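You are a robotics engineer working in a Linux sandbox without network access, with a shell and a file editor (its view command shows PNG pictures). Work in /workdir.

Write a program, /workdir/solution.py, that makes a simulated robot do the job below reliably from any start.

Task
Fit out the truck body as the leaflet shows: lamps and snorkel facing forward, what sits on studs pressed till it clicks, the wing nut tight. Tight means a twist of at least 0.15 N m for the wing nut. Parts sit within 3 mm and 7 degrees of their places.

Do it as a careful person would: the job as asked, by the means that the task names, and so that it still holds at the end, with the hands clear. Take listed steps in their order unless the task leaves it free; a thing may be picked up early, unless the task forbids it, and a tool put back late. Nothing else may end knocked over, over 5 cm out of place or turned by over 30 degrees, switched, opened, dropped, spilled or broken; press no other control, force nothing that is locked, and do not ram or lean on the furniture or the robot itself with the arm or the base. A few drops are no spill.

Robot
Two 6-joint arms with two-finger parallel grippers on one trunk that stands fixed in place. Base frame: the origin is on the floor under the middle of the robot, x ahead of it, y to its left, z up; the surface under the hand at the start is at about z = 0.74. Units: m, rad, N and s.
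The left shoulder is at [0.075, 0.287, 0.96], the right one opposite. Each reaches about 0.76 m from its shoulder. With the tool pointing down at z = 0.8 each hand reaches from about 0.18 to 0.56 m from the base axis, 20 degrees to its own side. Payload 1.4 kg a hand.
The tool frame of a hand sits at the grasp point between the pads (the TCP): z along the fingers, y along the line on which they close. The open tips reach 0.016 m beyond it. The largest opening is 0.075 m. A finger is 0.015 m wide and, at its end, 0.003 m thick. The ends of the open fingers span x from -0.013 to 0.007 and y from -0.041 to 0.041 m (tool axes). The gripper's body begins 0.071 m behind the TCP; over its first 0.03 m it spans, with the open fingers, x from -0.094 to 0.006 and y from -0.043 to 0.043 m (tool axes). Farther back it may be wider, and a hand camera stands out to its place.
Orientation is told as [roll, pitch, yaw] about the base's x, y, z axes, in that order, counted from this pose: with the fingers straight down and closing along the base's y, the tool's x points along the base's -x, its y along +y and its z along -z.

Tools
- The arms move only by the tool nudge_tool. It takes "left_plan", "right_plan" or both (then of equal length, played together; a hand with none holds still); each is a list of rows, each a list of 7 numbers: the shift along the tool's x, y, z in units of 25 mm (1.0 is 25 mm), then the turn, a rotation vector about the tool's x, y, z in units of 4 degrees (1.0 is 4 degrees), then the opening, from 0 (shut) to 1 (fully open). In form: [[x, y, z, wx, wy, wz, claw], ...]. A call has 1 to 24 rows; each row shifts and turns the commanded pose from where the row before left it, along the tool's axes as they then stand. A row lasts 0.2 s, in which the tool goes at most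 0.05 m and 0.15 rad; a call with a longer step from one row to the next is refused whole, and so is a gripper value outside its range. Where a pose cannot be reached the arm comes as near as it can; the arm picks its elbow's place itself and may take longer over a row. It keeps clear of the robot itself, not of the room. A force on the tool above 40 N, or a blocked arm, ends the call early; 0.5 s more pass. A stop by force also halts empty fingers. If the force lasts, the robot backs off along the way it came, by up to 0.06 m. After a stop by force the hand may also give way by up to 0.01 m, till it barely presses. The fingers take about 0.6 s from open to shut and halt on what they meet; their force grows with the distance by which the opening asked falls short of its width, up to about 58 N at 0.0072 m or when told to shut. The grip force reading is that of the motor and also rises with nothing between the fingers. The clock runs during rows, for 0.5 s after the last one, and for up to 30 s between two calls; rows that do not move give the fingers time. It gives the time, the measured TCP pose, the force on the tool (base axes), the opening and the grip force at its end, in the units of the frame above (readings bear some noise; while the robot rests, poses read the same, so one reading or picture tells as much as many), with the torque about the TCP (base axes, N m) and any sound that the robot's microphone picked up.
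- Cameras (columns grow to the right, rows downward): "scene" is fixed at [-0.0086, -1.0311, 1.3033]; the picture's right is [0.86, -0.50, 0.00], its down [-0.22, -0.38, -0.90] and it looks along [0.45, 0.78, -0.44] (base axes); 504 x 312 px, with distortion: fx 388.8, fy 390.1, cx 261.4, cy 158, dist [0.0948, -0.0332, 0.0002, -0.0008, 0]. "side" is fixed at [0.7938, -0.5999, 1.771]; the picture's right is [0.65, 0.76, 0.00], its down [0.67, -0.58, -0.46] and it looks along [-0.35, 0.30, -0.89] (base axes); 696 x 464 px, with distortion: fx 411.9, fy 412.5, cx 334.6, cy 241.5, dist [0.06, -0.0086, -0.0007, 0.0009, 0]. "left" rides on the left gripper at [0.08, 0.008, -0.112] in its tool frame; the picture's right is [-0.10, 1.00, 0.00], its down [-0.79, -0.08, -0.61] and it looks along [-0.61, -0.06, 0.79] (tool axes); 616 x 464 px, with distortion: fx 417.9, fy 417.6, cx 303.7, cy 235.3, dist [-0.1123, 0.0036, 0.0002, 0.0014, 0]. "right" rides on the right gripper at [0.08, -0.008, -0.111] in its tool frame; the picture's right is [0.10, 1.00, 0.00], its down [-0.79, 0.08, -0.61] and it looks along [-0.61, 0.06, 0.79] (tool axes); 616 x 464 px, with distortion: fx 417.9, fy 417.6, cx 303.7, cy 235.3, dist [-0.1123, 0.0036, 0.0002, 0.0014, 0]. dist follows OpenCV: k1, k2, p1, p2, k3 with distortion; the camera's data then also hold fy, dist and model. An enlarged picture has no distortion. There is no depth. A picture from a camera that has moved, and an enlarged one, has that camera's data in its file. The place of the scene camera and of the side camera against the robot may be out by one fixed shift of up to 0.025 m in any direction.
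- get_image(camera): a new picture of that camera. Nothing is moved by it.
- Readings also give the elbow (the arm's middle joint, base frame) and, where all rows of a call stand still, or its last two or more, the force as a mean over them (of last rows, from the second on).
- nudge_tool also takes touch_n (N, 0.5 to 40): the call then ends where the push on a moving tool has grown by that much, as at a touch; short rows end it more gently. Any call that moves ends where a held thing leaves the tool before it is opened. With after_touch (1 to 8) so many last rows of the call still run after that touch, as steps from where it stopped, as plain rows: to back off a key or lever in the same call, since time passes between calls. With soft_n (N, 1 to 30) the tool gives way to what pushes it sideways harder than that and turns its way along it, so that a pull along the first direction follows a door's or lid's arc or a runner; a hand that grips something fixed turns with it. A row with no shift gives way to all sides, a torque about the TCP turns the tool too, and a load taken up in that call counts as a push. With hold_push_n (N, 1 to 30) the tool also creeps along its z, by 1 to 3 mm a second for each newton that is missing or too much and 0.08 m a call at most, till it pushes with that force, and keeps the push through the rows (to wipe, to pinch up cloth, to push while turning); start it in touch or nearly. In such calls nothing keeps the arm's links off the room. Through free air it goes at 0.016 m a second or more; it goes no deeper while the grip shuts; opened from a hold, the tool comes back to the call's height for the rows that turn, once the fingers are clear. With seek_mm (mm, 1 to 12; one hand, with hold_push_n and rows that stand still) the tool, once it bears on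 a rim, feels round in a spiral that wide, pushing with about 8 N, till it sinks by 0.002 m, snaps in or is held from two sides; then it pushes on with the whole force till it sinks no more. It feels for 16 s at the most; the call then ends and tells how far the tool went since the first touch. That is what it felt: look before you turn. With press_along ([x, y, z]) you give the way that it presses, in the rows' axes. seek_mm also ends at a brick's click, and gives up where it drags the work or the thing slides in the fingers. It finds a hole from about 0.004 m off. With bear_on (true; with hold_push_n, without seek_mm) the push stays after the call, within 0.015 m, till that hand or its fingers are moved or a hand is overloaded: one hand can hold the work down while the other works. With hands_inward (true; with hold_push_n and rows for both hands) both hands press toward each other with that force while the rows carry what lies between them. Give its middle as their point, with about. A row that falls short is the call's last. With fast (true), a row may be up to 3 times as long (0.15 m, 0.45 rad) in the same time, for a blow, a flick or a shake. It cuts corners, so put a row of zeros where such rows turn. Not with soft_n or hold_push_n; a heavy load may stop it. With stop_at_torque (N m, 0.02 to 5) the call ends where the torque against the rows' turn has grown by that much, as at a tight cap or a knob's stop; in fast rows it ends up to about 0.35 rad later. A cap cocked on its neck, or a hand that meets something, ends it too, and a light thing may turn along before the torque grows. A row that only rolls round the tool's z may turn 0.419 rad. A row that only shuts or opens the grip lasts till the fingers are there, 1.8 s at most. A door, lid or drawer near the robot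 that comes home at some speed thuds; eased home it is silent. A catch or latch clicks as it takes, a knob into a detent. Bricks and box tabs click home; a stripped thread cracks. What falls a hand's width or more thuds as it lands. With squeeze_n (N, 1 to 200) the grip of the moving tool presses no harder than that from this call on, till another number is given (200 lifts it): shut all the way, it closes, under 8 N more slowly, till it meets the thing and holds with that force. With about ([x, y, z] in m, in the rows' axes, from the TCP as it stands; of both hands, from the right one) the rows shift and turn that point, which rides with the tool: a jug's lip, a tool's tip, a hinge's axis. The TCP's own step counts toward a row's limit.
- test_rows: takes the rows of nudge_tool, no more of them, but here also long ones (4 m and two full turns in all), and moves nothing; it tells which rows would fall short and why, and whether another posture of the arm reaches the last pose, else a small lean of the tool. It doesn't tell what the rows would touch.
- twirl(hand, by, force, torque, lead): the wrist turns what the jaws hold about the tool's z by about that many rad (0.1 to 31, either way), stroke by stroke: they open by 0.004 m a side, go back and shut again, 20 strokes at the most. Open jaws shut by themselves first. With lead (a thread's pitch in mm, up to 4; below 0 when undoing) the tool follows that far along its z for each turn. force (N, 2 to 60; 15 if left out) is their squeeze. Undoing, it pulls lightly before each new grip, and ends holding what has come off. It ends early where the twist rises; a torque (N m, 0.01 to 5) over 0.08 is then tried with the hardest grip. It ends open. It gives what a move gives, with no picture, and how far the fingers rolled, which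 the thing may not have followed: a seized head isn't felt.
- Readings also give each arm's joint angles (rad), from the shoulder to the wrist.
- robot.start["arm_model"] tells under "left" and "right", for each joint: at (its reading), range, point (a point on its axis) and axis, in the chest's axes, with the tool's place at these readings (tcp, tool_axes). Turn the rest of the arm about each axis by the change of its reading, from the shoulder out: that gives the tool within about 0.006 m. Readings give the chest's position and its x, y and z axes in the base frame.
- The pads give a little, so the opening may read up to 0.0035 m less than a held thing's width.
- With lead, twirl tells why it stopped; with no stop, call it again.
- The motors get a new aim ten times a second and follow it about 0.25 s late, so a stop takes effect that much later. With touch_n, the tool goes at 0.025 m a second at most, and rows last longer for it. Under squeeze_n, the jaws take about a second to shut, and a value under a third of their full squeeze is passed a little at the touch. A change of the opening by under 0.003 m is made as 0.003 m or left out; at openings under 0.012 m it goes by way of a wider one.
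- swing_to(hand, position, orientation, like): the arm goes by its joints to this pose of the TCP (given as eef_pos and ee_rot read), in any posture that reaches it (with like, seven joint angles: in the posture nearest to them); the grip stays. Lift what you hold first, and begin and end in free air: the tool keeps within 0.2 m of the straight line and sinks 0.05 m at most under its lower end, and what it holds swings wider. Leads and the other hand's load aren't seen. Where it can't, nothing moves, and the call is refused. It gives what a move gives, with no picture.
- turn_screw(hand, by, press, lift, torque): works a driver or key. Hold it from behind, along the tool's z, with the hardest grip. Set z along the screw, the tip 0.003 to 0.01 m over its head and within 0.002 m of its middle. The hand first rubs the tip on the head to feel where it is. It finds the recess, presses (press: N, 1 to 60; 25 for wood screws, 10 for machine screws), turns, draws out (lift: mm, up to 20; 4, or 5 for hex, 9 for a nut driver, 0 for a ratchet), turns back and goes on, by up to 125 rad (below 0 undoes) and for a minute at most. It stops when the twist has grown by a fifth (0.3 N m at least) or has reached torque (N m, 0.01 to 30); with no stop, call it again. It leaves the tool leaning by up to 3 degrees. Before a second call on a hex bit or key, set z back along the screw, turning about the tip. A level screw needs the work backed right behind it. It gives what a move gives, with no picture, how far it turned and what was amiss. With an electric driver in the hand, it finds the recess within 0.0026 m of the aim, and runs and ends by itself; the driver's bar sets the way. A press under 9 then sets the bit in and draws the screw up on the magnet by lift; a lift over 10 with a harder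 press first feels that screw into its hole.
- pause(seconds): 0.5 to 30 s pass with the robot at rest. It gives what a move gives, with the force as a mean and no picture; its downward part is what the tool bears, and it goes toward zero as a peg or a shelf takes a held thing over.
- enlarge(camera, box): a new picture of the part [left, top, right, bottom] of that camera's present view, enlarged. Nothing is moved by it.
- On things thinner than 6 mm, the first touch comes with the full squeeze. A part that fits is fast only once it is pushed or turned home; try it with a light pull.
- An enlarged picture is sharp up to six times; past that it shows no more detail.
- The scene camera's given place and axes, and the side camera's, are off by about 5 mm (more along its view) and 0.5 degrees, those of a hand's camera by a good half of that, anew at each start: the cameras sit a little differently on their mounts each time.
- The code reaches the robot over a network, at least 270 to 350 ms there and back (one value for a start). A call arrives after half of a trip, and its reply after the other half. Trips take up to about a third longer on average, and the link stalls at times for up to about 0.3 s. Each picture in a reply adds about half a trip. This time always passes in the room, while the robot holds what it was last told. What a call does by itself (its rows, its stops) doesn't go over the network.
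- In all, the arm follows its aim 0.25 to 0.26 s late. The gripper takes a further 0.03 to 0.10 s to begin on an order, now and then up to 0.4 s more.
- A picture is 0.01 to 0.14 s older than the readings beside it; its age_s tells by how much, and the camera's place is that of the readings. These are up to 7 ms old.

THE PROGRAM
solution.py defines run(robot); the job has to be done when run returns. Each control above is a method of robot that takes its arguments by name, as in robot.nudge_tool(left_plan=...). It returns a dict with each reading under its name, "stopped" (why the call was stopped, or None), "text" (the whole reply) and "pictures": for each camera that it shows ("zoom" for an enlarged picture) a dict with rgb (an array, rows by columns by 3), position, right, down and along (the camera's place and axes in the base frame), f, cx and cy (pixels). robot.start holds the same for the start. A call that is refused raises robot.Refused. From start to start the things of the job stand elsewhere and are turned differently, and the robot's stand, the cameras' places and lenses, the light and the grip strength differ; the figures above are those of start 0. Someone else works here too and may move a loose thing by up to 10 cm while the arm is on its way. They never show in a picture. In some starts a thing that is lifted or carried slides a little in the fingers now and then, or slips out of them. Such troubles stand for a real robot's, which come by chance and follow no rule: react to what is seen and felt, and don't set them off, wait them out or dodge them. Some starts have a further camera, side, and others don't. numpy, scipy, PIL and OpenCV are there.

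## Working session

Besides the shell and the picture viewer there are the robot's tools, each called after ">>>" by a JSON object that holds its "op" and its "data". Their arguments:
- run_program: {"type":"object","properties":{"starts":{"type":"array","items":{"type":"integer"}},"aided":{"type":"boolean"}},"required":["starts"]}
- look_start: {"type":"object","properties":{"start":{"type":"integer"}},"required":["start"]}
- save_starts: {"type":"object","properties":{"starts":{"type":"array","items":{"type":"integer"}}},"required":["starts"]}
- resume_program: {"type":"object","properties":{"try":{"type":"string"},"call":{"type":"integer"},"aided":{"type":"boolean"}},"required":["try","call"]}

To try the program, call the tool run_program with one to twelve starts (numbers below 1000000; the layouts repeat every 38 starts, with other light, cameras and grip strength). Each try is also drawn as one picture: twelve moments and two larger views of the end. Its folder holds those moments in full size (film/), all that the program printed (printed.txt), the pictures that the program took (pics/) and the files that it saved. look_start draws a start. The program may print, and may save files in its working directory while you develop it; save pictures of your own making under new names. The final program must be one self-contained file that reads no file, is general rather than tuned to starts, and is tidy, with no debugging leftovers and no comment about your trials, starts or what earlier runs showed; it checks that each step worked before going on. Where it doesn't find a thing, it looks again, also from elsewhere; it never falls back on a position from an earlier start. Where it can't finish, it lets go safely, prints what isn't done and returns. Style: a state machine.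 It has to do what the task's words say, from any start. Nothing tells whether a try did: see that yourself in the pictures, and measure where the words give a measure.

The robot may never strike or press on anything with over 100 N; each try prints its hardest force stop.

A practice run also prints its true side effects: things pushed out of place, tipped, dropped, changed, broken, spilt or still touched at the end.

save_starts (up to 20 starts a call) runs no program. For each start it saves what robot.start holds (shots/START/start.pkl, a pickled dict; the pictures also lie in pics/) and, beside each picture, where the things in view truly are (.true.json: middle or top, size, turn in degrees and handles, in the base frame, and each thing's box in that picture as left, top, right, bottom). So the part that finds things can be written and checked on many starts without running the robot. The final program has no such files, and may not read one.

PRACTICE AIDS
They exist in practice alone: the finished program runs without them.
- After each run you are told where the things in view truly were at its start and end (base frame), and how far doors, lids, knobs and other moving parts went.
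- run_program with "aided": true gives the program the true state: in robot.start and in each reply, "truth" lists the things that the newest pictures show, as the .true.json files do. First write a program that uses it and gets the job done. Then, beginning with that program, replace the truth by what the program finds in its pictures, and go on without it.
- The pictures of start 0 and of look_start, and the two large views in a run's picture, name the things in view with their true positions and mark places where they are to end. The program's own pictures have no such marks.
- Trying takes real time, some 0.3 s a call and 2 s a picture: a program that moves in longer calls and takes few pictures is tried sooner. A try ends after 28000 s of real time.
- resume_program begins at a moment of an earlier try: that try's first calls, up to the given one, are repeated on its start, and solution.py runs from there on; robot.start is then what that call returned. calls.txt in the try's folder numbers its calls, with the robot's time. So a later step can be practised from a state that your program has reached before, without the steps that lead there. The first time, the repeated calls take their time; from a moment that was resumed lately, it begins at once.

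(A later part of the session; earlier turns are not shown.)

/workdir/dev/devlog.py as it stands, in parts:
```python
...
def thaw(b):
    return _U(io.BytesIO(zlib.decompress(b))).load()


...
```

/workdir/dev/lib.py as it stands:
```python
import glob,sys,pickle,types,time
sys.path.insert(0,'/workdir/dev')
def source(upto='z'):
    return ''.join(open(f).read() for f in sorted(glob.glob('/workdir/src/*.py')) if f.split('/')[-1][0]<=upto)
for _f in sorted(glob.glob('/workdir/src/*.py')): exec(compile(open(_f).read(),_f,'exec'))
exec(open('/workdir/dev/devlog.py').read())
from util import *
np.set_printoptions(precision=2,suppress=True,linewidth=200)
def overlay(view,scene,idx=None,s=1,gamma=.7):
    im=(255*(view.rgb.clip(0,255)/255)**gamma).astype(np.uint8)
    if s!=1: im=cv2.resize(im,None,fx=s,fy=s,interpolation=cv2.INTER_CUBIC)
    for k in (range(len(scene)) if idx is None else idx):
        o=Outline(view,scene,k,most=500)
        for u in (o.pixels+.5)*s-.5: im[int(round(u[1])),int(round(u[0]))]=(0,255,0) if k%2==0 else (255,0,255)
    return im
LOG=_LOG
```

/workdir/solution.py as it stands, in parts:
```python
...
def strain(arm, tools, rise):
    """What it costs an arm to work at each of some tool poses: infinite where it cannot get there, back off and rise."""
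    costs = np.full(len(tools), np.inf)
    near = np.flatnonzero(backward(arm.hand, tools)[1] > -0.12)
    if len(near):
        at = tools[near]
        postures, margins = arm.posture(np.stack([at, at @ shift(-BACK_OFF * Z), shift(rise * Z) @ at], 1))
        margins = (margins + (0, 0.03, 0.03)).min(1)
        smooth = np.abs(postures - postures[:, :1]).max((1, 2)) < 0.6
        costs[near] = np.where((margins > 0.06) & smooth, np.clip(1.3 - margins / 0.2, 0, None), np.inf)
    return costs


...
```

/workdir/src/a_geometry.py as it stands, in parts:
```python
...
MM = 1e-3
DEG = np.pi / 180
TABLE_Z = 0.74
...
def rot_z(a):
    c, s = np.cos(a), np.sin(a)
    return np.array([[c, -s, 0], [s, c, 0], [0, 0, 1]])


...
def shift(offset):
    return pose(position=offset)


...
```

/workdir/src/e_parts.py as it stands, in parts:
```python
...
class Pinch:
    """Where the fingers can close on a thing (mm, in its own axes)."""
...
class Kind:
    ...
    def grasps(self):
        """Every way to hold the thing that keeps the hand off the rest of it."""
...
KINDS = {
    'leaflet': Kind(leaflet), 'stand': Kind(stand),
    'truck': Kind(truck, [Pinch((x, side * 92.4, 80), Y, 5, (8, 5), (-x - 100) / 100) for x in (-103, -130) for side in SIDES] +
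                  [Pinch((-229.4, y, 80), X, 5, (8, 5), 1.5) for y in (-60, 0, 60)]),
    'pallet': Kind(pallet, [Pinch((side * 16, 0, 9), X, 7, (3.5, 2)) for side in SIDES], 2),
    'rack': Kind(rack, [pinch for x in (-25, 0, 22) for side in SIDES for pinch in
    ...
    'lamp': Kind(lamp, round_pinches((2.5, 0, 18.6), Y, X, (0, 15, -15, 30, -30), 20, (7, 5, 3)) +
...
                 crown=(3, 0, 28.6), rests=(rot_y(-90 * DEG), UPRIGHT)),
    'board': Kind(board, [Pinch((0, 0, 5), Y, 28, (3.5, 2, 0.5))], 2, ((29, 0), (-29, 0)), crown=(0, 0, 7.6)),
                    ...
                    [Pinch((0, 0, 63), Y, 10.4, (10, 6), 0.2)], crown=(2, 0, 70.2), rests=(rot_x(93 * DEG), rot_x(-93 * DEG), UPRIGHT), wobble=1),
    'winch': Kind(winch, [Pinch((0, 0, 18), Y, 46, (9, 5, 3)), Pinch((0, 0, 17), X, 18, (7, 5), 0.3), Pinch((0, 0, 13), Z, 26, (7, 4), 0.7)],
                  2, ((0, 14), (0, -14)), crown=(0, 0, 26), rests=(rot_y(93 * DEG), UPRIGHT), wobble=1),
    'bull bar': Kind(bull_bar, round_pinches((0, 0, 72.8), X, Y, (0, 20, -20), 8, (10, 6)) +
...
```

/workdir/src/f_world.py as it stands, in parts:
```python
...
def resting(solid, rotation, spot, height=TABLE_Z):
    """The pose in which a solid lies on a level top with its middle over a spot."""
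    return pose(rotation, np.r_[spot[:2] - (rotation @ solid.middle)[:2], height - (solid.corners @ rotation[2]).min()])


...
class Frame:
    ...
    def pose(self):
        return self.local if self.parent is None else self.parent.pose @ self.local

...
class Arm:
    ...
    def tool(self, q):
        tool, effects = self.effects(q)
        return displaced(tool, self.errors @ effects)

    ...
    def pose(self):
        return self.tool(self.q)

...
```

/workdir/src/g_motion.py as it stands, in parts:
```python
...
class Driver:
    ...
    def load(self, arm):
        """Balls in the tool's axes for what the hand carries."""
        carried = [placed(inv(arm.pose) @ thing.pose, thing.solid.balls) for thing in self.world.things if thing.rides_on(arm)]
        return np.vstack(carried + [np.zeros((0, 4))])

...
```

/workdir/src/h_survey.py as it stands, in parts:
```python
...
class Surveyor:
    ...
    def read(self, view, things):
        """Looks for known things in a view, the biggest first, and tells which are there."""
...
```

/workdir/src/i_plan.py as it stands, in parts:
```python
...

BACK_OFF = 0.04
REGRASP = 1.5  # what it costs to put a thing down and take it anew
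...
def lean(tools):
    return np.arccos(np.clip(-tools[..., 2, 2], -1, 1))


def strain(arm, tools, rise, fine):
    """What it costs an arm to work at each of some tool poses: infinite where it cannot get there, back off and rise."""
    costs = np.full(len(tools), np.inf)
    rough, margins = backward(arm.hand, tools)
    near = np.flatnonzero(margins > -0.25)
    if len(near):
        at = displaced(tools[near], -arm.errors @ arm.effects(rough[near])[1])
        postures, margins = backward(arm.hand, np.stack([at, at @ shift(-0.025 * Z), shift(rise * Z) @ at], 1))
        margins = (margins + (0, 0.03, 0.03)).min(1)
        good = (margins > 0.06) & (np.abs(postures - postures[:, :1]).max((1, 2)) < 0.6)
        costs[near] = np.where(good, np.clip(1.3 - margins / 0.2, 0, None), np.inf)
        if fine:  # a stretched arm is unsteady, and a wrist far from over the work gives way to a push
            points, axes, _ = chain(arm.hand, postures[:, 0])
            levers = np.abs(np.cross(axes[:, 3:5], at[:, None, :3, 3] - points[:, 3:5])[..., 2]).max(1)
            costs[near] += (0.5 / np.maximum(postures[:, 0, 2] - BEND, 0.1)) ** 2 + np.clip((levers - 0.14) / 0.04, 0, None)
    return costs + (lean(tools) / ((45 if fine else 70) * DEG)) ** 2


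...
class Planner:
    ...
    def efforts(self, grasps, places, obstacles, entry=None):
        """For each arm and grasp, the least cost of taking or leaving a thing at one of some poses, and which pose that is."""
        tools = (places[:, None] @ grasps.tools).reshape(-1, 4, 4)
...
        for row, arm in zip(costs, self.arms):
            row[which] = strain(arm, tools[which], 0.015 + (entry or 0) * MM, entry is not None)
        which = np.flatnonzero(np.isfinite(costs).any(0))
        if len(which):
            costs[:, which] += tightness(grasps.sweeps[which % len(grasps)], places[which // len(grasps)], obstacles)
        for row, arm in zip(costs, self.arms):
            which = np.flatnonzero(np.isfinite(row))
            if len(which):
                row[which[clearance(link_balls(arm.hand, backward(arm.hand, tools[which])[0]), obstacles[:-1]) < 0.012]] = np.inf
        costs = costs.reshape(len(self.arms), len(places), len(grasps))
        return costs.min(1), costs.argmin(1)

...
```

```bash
        self.surveyor, self.planner = Surveyor(self.driver), Planner(world)
        self.hands = Handler(self.surveyor)
        self.fitted, self.failures = {}, collections.Counter()
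        self.step = self.move = None
        self.clicked = False

    def run(self, state):
        while state is not None:
            try:
                state = state()
            except Trouble as trouble:
                log('TROUBLE', state.__name__, trouble)  # dev
                self.failures[self.step] += 1
                state = self.recover

    def survey(self):
        self.surveyor.survey()
        return self.choose

    def choose(self):
        keep(self)  # dev
        left = [step for step in JOB if step not in self.fitted and self.failures[step] < 3]
        if not left:
            return None
        self.step = left[0]
        things = [thing for thing in self.world.named(self.step.name) if thing not in self.fitted.values()]
        if not things:
            raise Trouble(f'no {self.step.name} was found')
        self.move = self.planner.route(things, seats_of(self.step), self.world.named(self.step.base)[0])
        return self.fetch

    def fetch(self):
        move = self.move
        rise = 0.02 + (move.thing.parent is not None) * move.thing.kind.entry * MM
        self.world.relabel(move.thing, move.twin)
        self.hands.take(move.arm, move.thing, move.grasp)
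        self.hands.lift(move.arm, move.grasp, rise)
        return self.put_down if move.base is None else self.fit

    def put_down(self):
        self.hands.put_down(self.move.arm, self.move.place)
        return self.choose

    def fit(self):
        arm, thing, base, seat = self.move.arm, self.move.thing, self.move.base, self.move.place
        log('FIT', thing.name, arm.hand, 'lean', lean(base.pose @ seat @ inv(thing.local)) / DEG, 'q', arm.posture(base.pose @ seat @ inv(thing.local))[0])  # dev
        self.hands.approach(arm, base, seat)
        self.clicked = False
        for attempt in range(8):
            if self.hands.enter(arm, base, seat, attempt):
                if thing.name == 'rack':
                    break
                if thing.kind.crown is None:
                    if self.hands.sink(arm, base, seat):
                        break
                else:
                    self.clicked = self.hands.press(arm, self.hands.pegs(thing).mean(0))
                    if self.clicked:
                        break
            self.hands.withdraw(arm, base, seat)
        else:
            raise Trouble(f'the {thing.name} did not go into its place')
        log('ENTERED', thing.name, attempt)  # dev
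        self.hands.ease(arm)
        self.hands.release(arm, base)
        return self.check

    def check(self):
        arm, thing, base, seat = self.move.arm, self.move.thing, self.move.base, self.move.place
        seen = self.hands.sees(arm, thing, (2, 4))
        log('LEFT', thing.name, seen, self.clicked, step_of(inv(seat) @ thing.local) * UNITS)  # dev
        if thing.kind.crown is not None and not self.clicked:
            presser, tool = self.planner.poke(thing)
            self.clicked = self.hands.poke(presser, thing, tool)
            seen = self.hands.sees(presser, thing, (2, 4))
            log('LEFT', thing.name, seen, self.clicked, step_of(inv(seat) @ thing.local) * UNITS)  # dev
            if not self.clicked:
                raise Trouble(f'the {thing.name} did not click')
        self.world.fuse(base, thing, seat, inv(spread_of(0.6, 0.5)))
        self.fitted[self.step] = thing
        return self.choose

    def recover(self):
        for arm in self.world.arms.values():
            if arm.held is not None:
                return None
        return self.choose


def run(robot):
    job = Job(robot, World(robot.start))
    job.run(job.survey)
EOF
python - <<'EOF'
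p='/workdir/dev/devlog.py';s=open(p).read()
s=s.replace("""        if isinstance(o, Solid):""","""        if isinstance(o, Counted): return ('robot', 0)
        if isinstance(o, Pinch):
            for n, k in KINDS.items():
                for i, pinch in enumerate(k.pinches):
                    if pinch is o: return ('pinch', n, i)
        if isinstance(o, Solid):""")
s=s.replace("""        return globals()[p[1]]""","""        if p[0] == 'robot': return _LOG.get('robot')
        if p[0] == 'pinch': return KINDS[p[1]].pinches[p[2]]
        return globals()[p[1]]""")
s+='''

def keep(job, tag=''):
    n = getattr(job.driver.robot, 'count', 0)
    job.driver.reply = {k: v for k, v in job.driver.reply.items() if k not in ('pictures', 'truth')}
    open(f'j{n:04d}_{len(job.fitted)}{tag}.z', 'wb').write(freeze((job, n))); log('== keep', n, len(job.fitted), tag)
    if len(job.fitted) >= globals().get('UNTIL', 99): raise SystemExit


def run(robot):
    import traceback
    robot = _LOG['robot'] = Counted(robot); t0 = time.process_time()
    if 'RESUME' in globals():
        got = thaw(base64.b64decode(RESUME))
        if len(got) == 3: job, robot.count = Job(robot, got[0]), got[1]
        else: job, robot.count = got
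        fresh = Job(robot, job.world)
        for a, b in ((job, fresh), (job.driver, fresh.driver), (job.planner, fresh.planner), (job.surveyor, fresh.surveyor), (job.hands, fresh.hands)):
            for k, v in b.__dict__.items(): a.__dict__.setdefault(k, v)
        for a in job.world.arms.values(): a.__dict__.setdefault('learnt', np.zeros((2, 6))); a.__dict__.setdefault('hold', 0)
        job.hands.surveyor, job.hands.driver, job.surveyor.driver = job.surveyor, job.driver, job.driver
        state = getattr(job, globals().get('STATE', 'choose'))
    else: job = Job(robot, World(robot.start)); state = job.survey
    try:
        if 'hook' in globals(): state = hook(job) or state
        job.run(state)
    except SystemExit: pass
    except Exception: print(traceback.format_exc()[-600:]); log(traceback.format_exc())
    print('t', _LOG['t'], 'cpu', round(time.process_time() - t0), 'pics', _LOG['calls'], 'fitted', len(job.fitted), 'failures', sum(job.failures.values()))
    pickle.dump([(t.name, t.pose) for t in job.world.things], open('world.pkl', 'wb')); pickle.dump(_LOG['trace'], open('trace.pkl', 'wb'))
'''
open(p,'w').write(s)
p='/workdir/build.py';s=open(p).read()
s=s.replace("compile(text","""    text+=''.join('\\n'+f+'\\n' for f in sys.argv[1:] if '=' in f)
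compile(text""",1)
open(p,'w').write(s)
EOF
cat > dev/t7.py <<'EOF'
from lib import *
import os;os.chdir('/workdir/tmp');LOG['file']=sys.stdout
def world_of(d):
    W=load_case(sorted(glob.glob('/workdir/'+d+'/c*.z'))[-1])[0]
    P=pickle.load(open('/workdir/'+d+'/world.pkl','rb'))
    for n,p in P[len(W.things):]: Thing(W,n,p,spread_of(1,1))
    return W
if __name__=='__main__':
  for n,k in KINDS.items():
    if k.pinches: t0=time.time();print(n,len(k.grasps),round(time.time()-t0,1),end='; ')
  print()
  W=thaw(open('/workdir/runs/018_start14/k0064_survey.z','rb').read())[0];P=Planner(W);done=[]
  for st in JOB:
    for hop in range(4):
        t0=time.time()
        try: m=P.route([t for t in W.named(st.name) if t not in done],seats_of(st),W.named(st.base)[0])
        except Trouble as e: print(e);break
        W.relabel(m.thing,m.twin);a=lean(m.thing.pose@m.grasp.tool);m.thing.parent,m.thing.local=m.base,m.place
        print('       ',m.arm.hand,m.grasp.pinch.point,m.grasp.pinch.axis,f'lean {a/DEG:.0f}/{lean(m.thing.pose@m.grasp.tool)/DEG:.0f}',m.thing.middle,f'{time.time()-t0:.1f}s')
        if m.base: done.append(m.thing);break
EOF
cd dev; OMP_NUM_THREADS=1 python t7.py
```

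```text
truck 284 1.0; pallet 44 0.1; rack 2227 1.2; lamp 1246 0.3; board 288 0.1; case 384 0.1; snorkel 1322 0.5; winch 480 0.1; bull bar 508 0.2; water can 576 0.1; fuel can 576 0.1; cooler 384 0.1; extinguisher 288 0.1; tyre 38 0.2; nut 288 0.1; 
   0.0 PLAN rack direct 0.55 best 0.55 further 0.00 take 0.09 final 0.14 1
        right (0, -77.1, 27.9) [0. 1. 0.] lean 21/23 [ 0.46 -0.23  0.9 ] 0.2s
   0.0 PLAN lamp direct 3.39 best 3.39 further 0.00 take 0.00 final 0.32 211
        right (2.5, 0, 18.6) [0.   0.87 0.5 ] lean 45/52 [ 0.52 -0.29  0.91] 6.8s
   0.0 PLAN lamp direct inf best 3.75 further 2.05 take 0.00 final 0.26 211
        right (2.5, 0, 18.6) [ 0.    0.97 -0.26] lean 37/54 [ 0.26 -0.59  0.75] 4.8s
   0.0 PLAN lamp direct 0.55 best 0.55 further 0.00 take 0.00 final 0.26 1
        right (2.5, 0, 18.6) [0.   0.97 0.26] lean 15/15 [ 0.48 -0.29  0.91] 0.1s
   0.0 PLAN lamp direct inf best 5.15 further 4.61 take 0.00 final 0.22 211
        right (2.5, 0, 18.6) [ 0.    0.97 -0.26] lean 0/0 [ 0.32 -0.54  0.75] 5.0s
   0.0 PLAN lamp direct 3.11 best 3.11 further 0.00 take 0.00 final 0.22 211
        right (2.5, 0, 18.6) [0.   0.97 0.26] lean 45/47 [ 0.44 -0.29  0.91] 5.2s
   0.0 PLAN lamp direct inf best 5.97 further 4.90 take 0.00 final 0.18 211
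        right (2.5, 0, 18.6) [ 0.    0.87 -0.5 ] lean 0/0 [0.26 0.05 0.75] 5.2s
   0.0 PLAN lamp direct inf best 3.72 further 2.30 take 0.00 final 0.18 211
        left (2.5, 0, 18.6) [0. 1. 0.] lean 38/53 [0.43 0.06 0.75] 4.7s
   0.0 PLAN lamp direct 0.80 best 0.80 further 0.00 take 0.00 final 0.18 1
        right (2.5, 0, 18.6) [0. 1. 0.] lean 15/15 [ 0.4  -0.29  0.91] 0.1s
   0.0 PLAN board direct inf best inf further 0.00 take 0.00 final inf 1
no way to move the board was found
   0.0 PLAN board direct 0.92 best 0.92 further 0.00 take 0.00 final 0.39 1
        right (0, 0, 5) [0. 1. 0.] lean 1/0 [ 0.41 -0.22  0.9 ] 0.1s
   0.0 PLAN case direct inf best 1.88 further 1.86 take 0.01 final 0.31 61
        right (0, 0, 21) [1. 0. 0.] lean 7/8 [ 0.29 -0.41  0.75] 0.5s
   0.0 PLAN case direct 0.36 best 0.36 further 0.00 take 0.00 final 0.31 1
        right (0, 0, 21) [1. 0. 0.] lean 15/15 [ 0.46 -0.22  0.91] 0.0s
   0.0 PLAN snorkel direct inf best 7.10 further 6.62 take 0.00 final 0.10 211
        right (0, 0, 22) [1. 0. 0.] lean 2/3 [0.3  0.05 0.75] 4.8s
   0.0 PLAN snorkel direct inf best 4.26 further 1.72 take 0.00 final 0.10 211
        left (0, 0, 22) [1. 0. 0.] lean 48/45 [0.34 0.03 0.78] 4.7s
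   0.0 PLAN snorkel direct 0.10 best 0.10 further 0.00 take 0.00 final 0.10 1
        right (0, 0, 22) [0. 1. 0.] lean 0/0 [ 0.38 -0.35  0.86] 0.1s
   0.0 PLAN winch direct inf best inf further 0.00 take inf final 0.29 1
no way to move the winch was found
   0.0 PLAN bull bar direct inf best inf further 0.00 take 0.01 final 0.33 197
no way to move the bull bar was found
   0.0 PLAN water can direct 0.23 best 0.23 further 0.00 take 0.00 final 0.21 1
        right (0, 0, 31) [0. 1. 0.] lean 8/8 [ 0.4  -0.06  0.83] 0.1s
   0.0 PLAN fuel can direct inf best 2.46 further 1.82 take 0.29 final 0.24 61
        left (0, 0, 33) [1. 0. 0.] lean 38/38 [0.32 0.03 0.76] 0.7s
   0.0 PLAN fuel can direct 0.26 best 0.26 further 0.00 take 0.00 final 0.24 1
        right (0, 0, 31) [0. 1. 0.] lean 8/8 [ 0.4  -0.04  0.83] 0.1s
   0.0 PLAN cooler direct 1.10 best 1.10 further 0.00 take 0.00 final 0.15 1
        left (0, 0, 28) [0. 1. 0.] lean 30/30 [ 0.4  -0.14  0.82] 0.1s
   0.0 PLAN extinguisher direct 0.65 best 0.65 further 0.00 take 0.00 final 0.18 1
        left (0, 0, 28) [0. 1. 0.] lean 22/22 [ 0.4  -0.09  0.83] 0.2s
   0.0 PLAN tyre direct 1.56 best 1.56 further 0.00 take 0.00 final 0.43 1
        left (0, 0, 29) [0. 1. 0.] lean 37/37 [ 0.49 -0.09  0.82] 0.0s
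   0.0 PLAN nut direct 3.03 best 3.03 further 0.00 take 0.00 final 0.48 211
        left (0, 0, 13) [0. 1. 0.] lean 35/52 [ 0.49 -0.09  0.85] 1.6s
```

```bash
cd /workdir; python - <<'EOF'
import pickle,numpy as np
s=pickle.load(open('shots/0/start.pkl','rb'))
for h in ('right',):
    print([ (np.round(j['range'],3).tolist()) for j in s['arm_model'][h]['joints']] if 'joints' in s['arm_model'][h] else s['arm_model'][h])
EOF
python - <<'EOF'
p='src/i_plan.py';s=open(p).read()
s=s.replace("""        costs, which = np.full((len(self.arms), len(tools)), np.inf), np.flatnonzero(lean(tools) < 75 * DEG)
""","""        lowest = np.array([(grasps.sweeps @ np.float32([*place[2, :3], -1])).min(1) + place[2, 3] for place in places]).ravel()
        costs, which = np.full((len(self.arms), len(tools)), np.inf), np.flatnonzero((lean(tools) < 75 * DEG) & (lowest > TABLE_Z))
""")
s=s.replace("BACK_OFF = 0.04","BACK_OFF = 0.04")
s=s.replace("at @ shift(-BACK_OFF * Z), shift(rise * Z) @ at]","at @ shift(-0.025 * Z), shift(rise * Z) @ at]")
s=s.replace("0.02 + (entry or 0) * MM","0.015 + (entry or 0) * MM")
open(p,'w').write(s)
p='src/e_parts.py';s=open(p).read()
s=s.replace("[Pinch((0, 0, 18.6), X, 14, (7, 4), 0.2)],","\n                 [Pinch((0, 0, 18.6), X, 14, (7, 4), 0.2), Pinch((2, 0, 14.3), Z, 28.6, (6, 3), 1)],").replace("+ \n","+\n")
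s=s.replace("Pinch((0, 0, 17), X, 18, (7, 5), 0.3)], 2, ((0, 14), (0, -14)),\n                  crown","Pinch((0, 0, 17), X, 18, (7, 5), 0.3), Pinch((0, 0, 13), Z, 26, (7, 4), 0.7)],\n                  2, ((0, 14), (0, -14)), crown")
open(p,'w').write(s)
EOF
cat > dev/t10.py <<'EOF'
from lib import *
import os;os.chdir('/workdir/tmp');LOG['file']=sys.stdout
W=thaw(open('/workdir/runs/018_start14/k0064_survey.z','rb').read())[0];P=Planner(W)
for a in W.arms.values(): a.errors*=0
k=KINDS['board'];st=[(KINDS['stand'].solid,np.eye(4))]
print('y   ',np.arange(-.3,.01,.05))
for x in np.arange(.44,.62,.02):
    print(round(x,2),np.array([P.efforts(k.grasps,pose(rot_z(-90*DEG),(x,y,.9))@k.twins,st+[(KINDS['rack'].solid,pose(rot_z(-90*DEG),(x-.047,y-.01,.8886)))],6)[0].min() for y in np.arange(-.3,.01,.05)]))
k=KINDS['bull bar']
for r in k.rests:
  best=np.full((2,len(k.grasps)),np.inf)
  for yaw in np.arange(0,6.28,.2): best=np.minimum(best,P.efforts(k.grasps,resting(k.solid,rot_z(yaw)@r,np.array([.42,-.3]))[None],st)[0])
  print([(g.pinch.point,round(np.arctan2(g.tool[0,2],-g.tool[2,2])/DEG),int(g.tool[1,1]),round(c,1)) for g,c in zip(k.grasps,best[1]) if c<9 and g.pinch.point[1]>0 and g.cost>1.6])
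EOF
cd dev; OMP_NUM_THREADS=1 python t10.py
```

```text
{'at': [0.18413, 0.10594, 0.0, 1.62944, 1.40534, 1.5591, 0.1789], 'range': [[-2.58309, 3.01942], [-1.53589, 2.05949], [0.0, 0.0], [0.03491, 3.05433], [-1.53589, 1.53589], [0.03491, 3.10669], [-2.05949, 2.05949]], 'point': [[0.06, -0.3, -0.0409], [0.0797, -0.2963, 0.0], [0.0797, -0.2963, 0.0], [0.1071, -0.2912, 0.2625], [0.3544, -0.2452, 0.2816], [0.3933, -0.2379, 0.2076], [0.3544, -0.2448, 0.1723]], 'axis': [[0.0, 0.0, 1.0], [-0.1831, 0.9831, 0.0], [0.0, 0.0, 0.0], [-0.1831, 0.9831, 0.0], [-0.1831, 0.9831, 0.0], [-0.9831, -0.1831, -0.0009], [-0.0013, 0.0117, -0.9999]], 'slides': [False, False, False, False, False, False, False], 'tcp': [0.3102, -0.2435, 0.0414], 'tool_axes': [[-1.0, -0.0052, 0.0012], [-0.0052, 0.9999, 0.0117], [-0.0013, 0.0117, -0.9999]]}
y    [-0.3  -0.25 -0.2  -0.15 -0.1  -0.05 -0.  ]
0.44 [0.15 0.15 0.15 0.18 0.36 0.47 0.86]
0.46 [0.22 0.2  0.2  0.21 0.44 0.81 1.09]
0.48 [0.52 0.4  0.31 0.33 0.58 1.   1.45]
0.5 [0.92 0.78 0.6  0.48 0.61 1.24 1.87]
0.52 [1.98 1.35 1.11 0.99 0.91 1.45 2.27]
0.54 [ inf  inf 2.08 1.74 1.45 1.82 2.72]
0.56 [ inf  inf  inf 3.07 2.39 2.58  inf]
0.58 [inf inf inf inf inf inf inf]
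0.6 [inf inf inf inf inf inf inf]
[((0, 62, 27), 128, 1, np.float64(0.2)), ((0, 62, 27), 120, 1, np.float64(0.1)), ((0, 62, 27), 112, 1, np.float64(0.1)), ((0, 62, 27), 105, 1, np.float64(0.0)), ((0, 62, 27), 98, 1, np.float64(0.0)), ((0, 62, 27), 90, 1, np.float64(0.0)), ((0, 62, 27), 90, -1, np.float64(0.0)), ((0, 62, 27), 82, 1, np.float64(0.0)), ((0, 62, 27), 82, -1, np.float64(0.0)), ((0, 62, 27), 75, 1, np.float64(0.1)), ((0, 62, 27), 75, -1, np.float64(0.1)), ((0, 62, 27), 68, -1, np.float64(0.2)), ((0, 62, 27), 60, -1, np.float64(0.3)), ((0, 62, 27), 52, -1, np.float64(0.4))]
[((0, 62, 27), 52, 1, np.float64(0.6)), ((0, 62, 27), 45, -1, np.float64(0.4)), ((0, 62, 27), 38, -1, np.float64(0.3)), ((0, 62, 27), -38, 1, np.float64(0.3)), ((0, 62, 27), -45, 1, np.float64(0.4)), ((0, 62, 27), -52, -1, np.float64(0.6))]
```

```bash
cd /workdir; ls -la . src dev; wc -l src/*
```

```text
.:
total 374988
drwxr-xr-x  9 agent agent      4096 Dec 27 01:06 .
drwxr-xr-x 22 root  root       4096 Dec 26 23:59 ..
-rw-r--r--  1 agent agent  32650468 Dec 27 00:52 F.pkl
-rw-r--r--  1 agent agent 128913102 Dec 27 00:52 S0.pkl
-rw-r--r--  1 agent agent       757 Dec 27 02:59 build.py
drwxr-xr-x  2 agent agent      4096 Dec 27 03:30 dev
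-rw-r--r--  1 agent agent    173183 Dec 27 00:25 dyn0.pkl
-rw-r--r--  1 agent agent    173183 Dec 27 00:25 dyn7.pkl
-rw-r--r--  1 agent agent  28704950 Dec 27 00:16 fixed1.pkl
-rw-r--r--  1 agent agent  28704950 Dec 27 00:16 fixed13.pkl
-rw-r--r--  1 agent agent  28704950 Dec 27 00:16 fixed21.pkl
-rw-r--r--  1 agent agent  10029496 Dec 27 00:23 grip.pkl
-rw-r--r--  1 agent agent      1766 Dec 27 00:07 layouts.py
-rw-r--r--  1 agent agent       690 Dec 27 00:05 mont.py
drwxr-xr-x  2 agent agent      4096 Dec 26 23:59 pics
drwxr-xr-x 39 agent agent      4096 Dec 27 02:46 runs
drwxr-xr-x 40 agent agent      4096 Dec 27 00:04 shots
-rw-r--r--  1 agent agent    493293 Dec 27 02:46 solution.py
drwxr-xr-x  2 agent agent      4096 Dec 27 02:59 src
drwxr-xr-x  3 agent agent      4096 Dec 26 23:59 start0
-rw-r--r--  1 agent agent 125357499 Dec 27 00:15 survey0.pkl
drwxr-xr-x  2 agent agent      4096 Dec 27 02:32 tmp

dev:
total 204
drwxr-xr-x 2 agent agent 4096 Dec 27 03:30 .
drwxr-xr-x 9 agent agent 4096 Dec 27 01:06 ..
-rw-r--r-- 1 agent agent 8951 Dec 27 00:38 ba.py
-rw-r--r-- 1 agent agent  965 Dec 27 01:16 chk.py
-rw-r--r-- 1 agent agent  865 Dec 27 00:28 data.py
-rw-r--r-- 1 agent agent 6706 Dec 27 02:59 devlog.py
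-rw-r--r-- 1 agent agent 1787 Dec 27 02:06 e10.py
-rw-r--r-- 1 agent agent 1467 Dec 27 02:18 e11.py
-rw-r--r-- 1 agent agent 1975 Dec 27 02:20 e12.py
-rw-r--r-- 1 agent agent 1424 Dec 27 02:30 e13.py
-rw-r--r-- 1 agent agent  911 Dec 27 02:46 e14.py
-rw-r--r-- 1 agent agent  561 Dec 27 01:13 e5.py
-rw-r--r-- 1 agent agent 1950 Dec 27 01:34 e6.py
-rw-r--r-- 1 agent agent 1223 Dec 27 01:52 e7.py
-rw-r--r-- 1 agent agent  700 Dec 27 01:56 e8.py
-rw-r--r-- 1 agent agent  743 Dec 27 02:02 e9.py
-rw-r--r-- 1 agent agent 2249 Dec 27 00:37 errfit.py
-rw-r--r-- 1 agent agent 1099 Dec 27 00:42 exp1.py
-rw-r--r-- 1 agent agent 1635 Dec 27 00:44 exp2.py
-rw-r--r-- 1 agent agent 1658 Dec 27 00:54 exp3.py
-rw-r--r-- 1 agent agent 1064 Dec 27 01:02 exp4.py
-rw-r--r-- 1 agent agent 2008 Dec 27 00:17 fixedcal.py
-rw-r--r-- 1 agent agent 4320 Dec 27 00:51 init0.py
-rw-r--r-- 1 agent agent 2230 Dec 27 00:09 k0.py
-rw-r--r-- 1 agent agent 1235 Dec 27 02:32 lay.py
-rw-r--r-- 1 agent agent  838 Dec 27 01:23 lib.py
-rw-r--r-- 1 agent agent  570 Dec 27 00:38 mk_fingers.py
-rw-r--r-- 1 agent agent 1385 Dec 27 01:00 reach.py
-rw-r--r-- 1 agent agent  465 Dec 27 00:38 run_ba.py
-rw-r--r-- 1 agent agent  562 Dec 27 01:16 sh.py
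-rw-r--r-- 1 agent agent  329 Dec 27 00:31 show.py
-rw-r--r-- 1 agent agent 3285 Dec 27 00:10 survey.py
-rw-r--r-- 1 agent agent 1279 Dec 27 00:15 survey2.py
-rw-r--r-- 1 agent agent 1770 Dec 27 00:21 survey3.py
-rw-r--r-- 1 agent agent 1503 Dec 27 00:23 survey4.py
-rw-r--r-- 1 agent agent 1078 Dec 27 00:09 t1.py
-rw-r--r-- 1 agent agent  927 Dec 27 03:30 t10.py
-rw-r--r-- 1 agent agent  873 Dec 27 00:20 t2.py
-rw-r--r-- 1 agent agent 1294 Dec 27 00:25 t3.py
-rw-r--r-- 1 agent agent  773 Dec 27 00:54 t4.py
-rw-r--r-- 1 agent agent 1097 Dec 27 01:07 t5.py
-rw-r--r-- 1 agent agent  805 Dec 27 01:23 t6.py
-rw-r--r-- 1 agent agent 1085 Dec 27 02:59 t7.py
-rw-r--r-- 1 agent agent  965 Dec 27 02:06 t8.py
-rw-r--r-- 1 agent agent 1308 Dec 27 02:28 t9.py
-rw-r--r-- 1 agent agent 2516 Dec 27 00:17 tri.py
-rw-r--r-- 1 agent agent 1611 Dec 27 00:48 util.py

src:
total 148
drwxr-xr-x 2 agent agent  4096 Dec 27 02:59 .
drwxr-xr-x 9 agent agent  4096 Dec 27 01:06 ..
-rw-r--r-- 1 agent agent  7013 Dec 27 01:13 a_geometry.py
-rw-r--r-- 1 agent agent 10971 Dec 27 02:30 b_shapes.py
-rw-r--r-- 1 agent agent 22151 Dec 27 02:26 c_vision.py
-rw-r--r-- 1 agent agent  8730 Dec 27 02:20 d_arm.py
-rw-r--r-- 1 agent agent  7853 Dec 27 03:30 e_parts.py
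-rw-r--r-- 1 agent agent 16042 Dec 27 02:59 f_world.py
-rw-r--r-- 1 agent agent 11501 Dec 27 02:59 g_motion.py
-rw-r--r-- 1 agent agent 16292 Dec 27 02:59 h_survey.py
-rw-r--r-- 1 agent agent  9807 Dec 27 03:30 i_plan.py
-rw-r--r-- 1 agent agent 13840 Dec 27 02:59 j_hands.py
-rw-r--r-- 1 agent agent  4060 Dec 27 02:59 k_job.py
   187 src/a_geometry.py
   210 src/b_shapes.py
   378 src/c_vision.py
   169 src/d_arm.py
   141 src/e_parts.py
   323 src/f_world.py
   220 src/g_motion.py
   269 src/h_survey.py
   155 src/i_plan.py
   247 src/j_hands.py
    99 src/k_job.py
  2398 total
```

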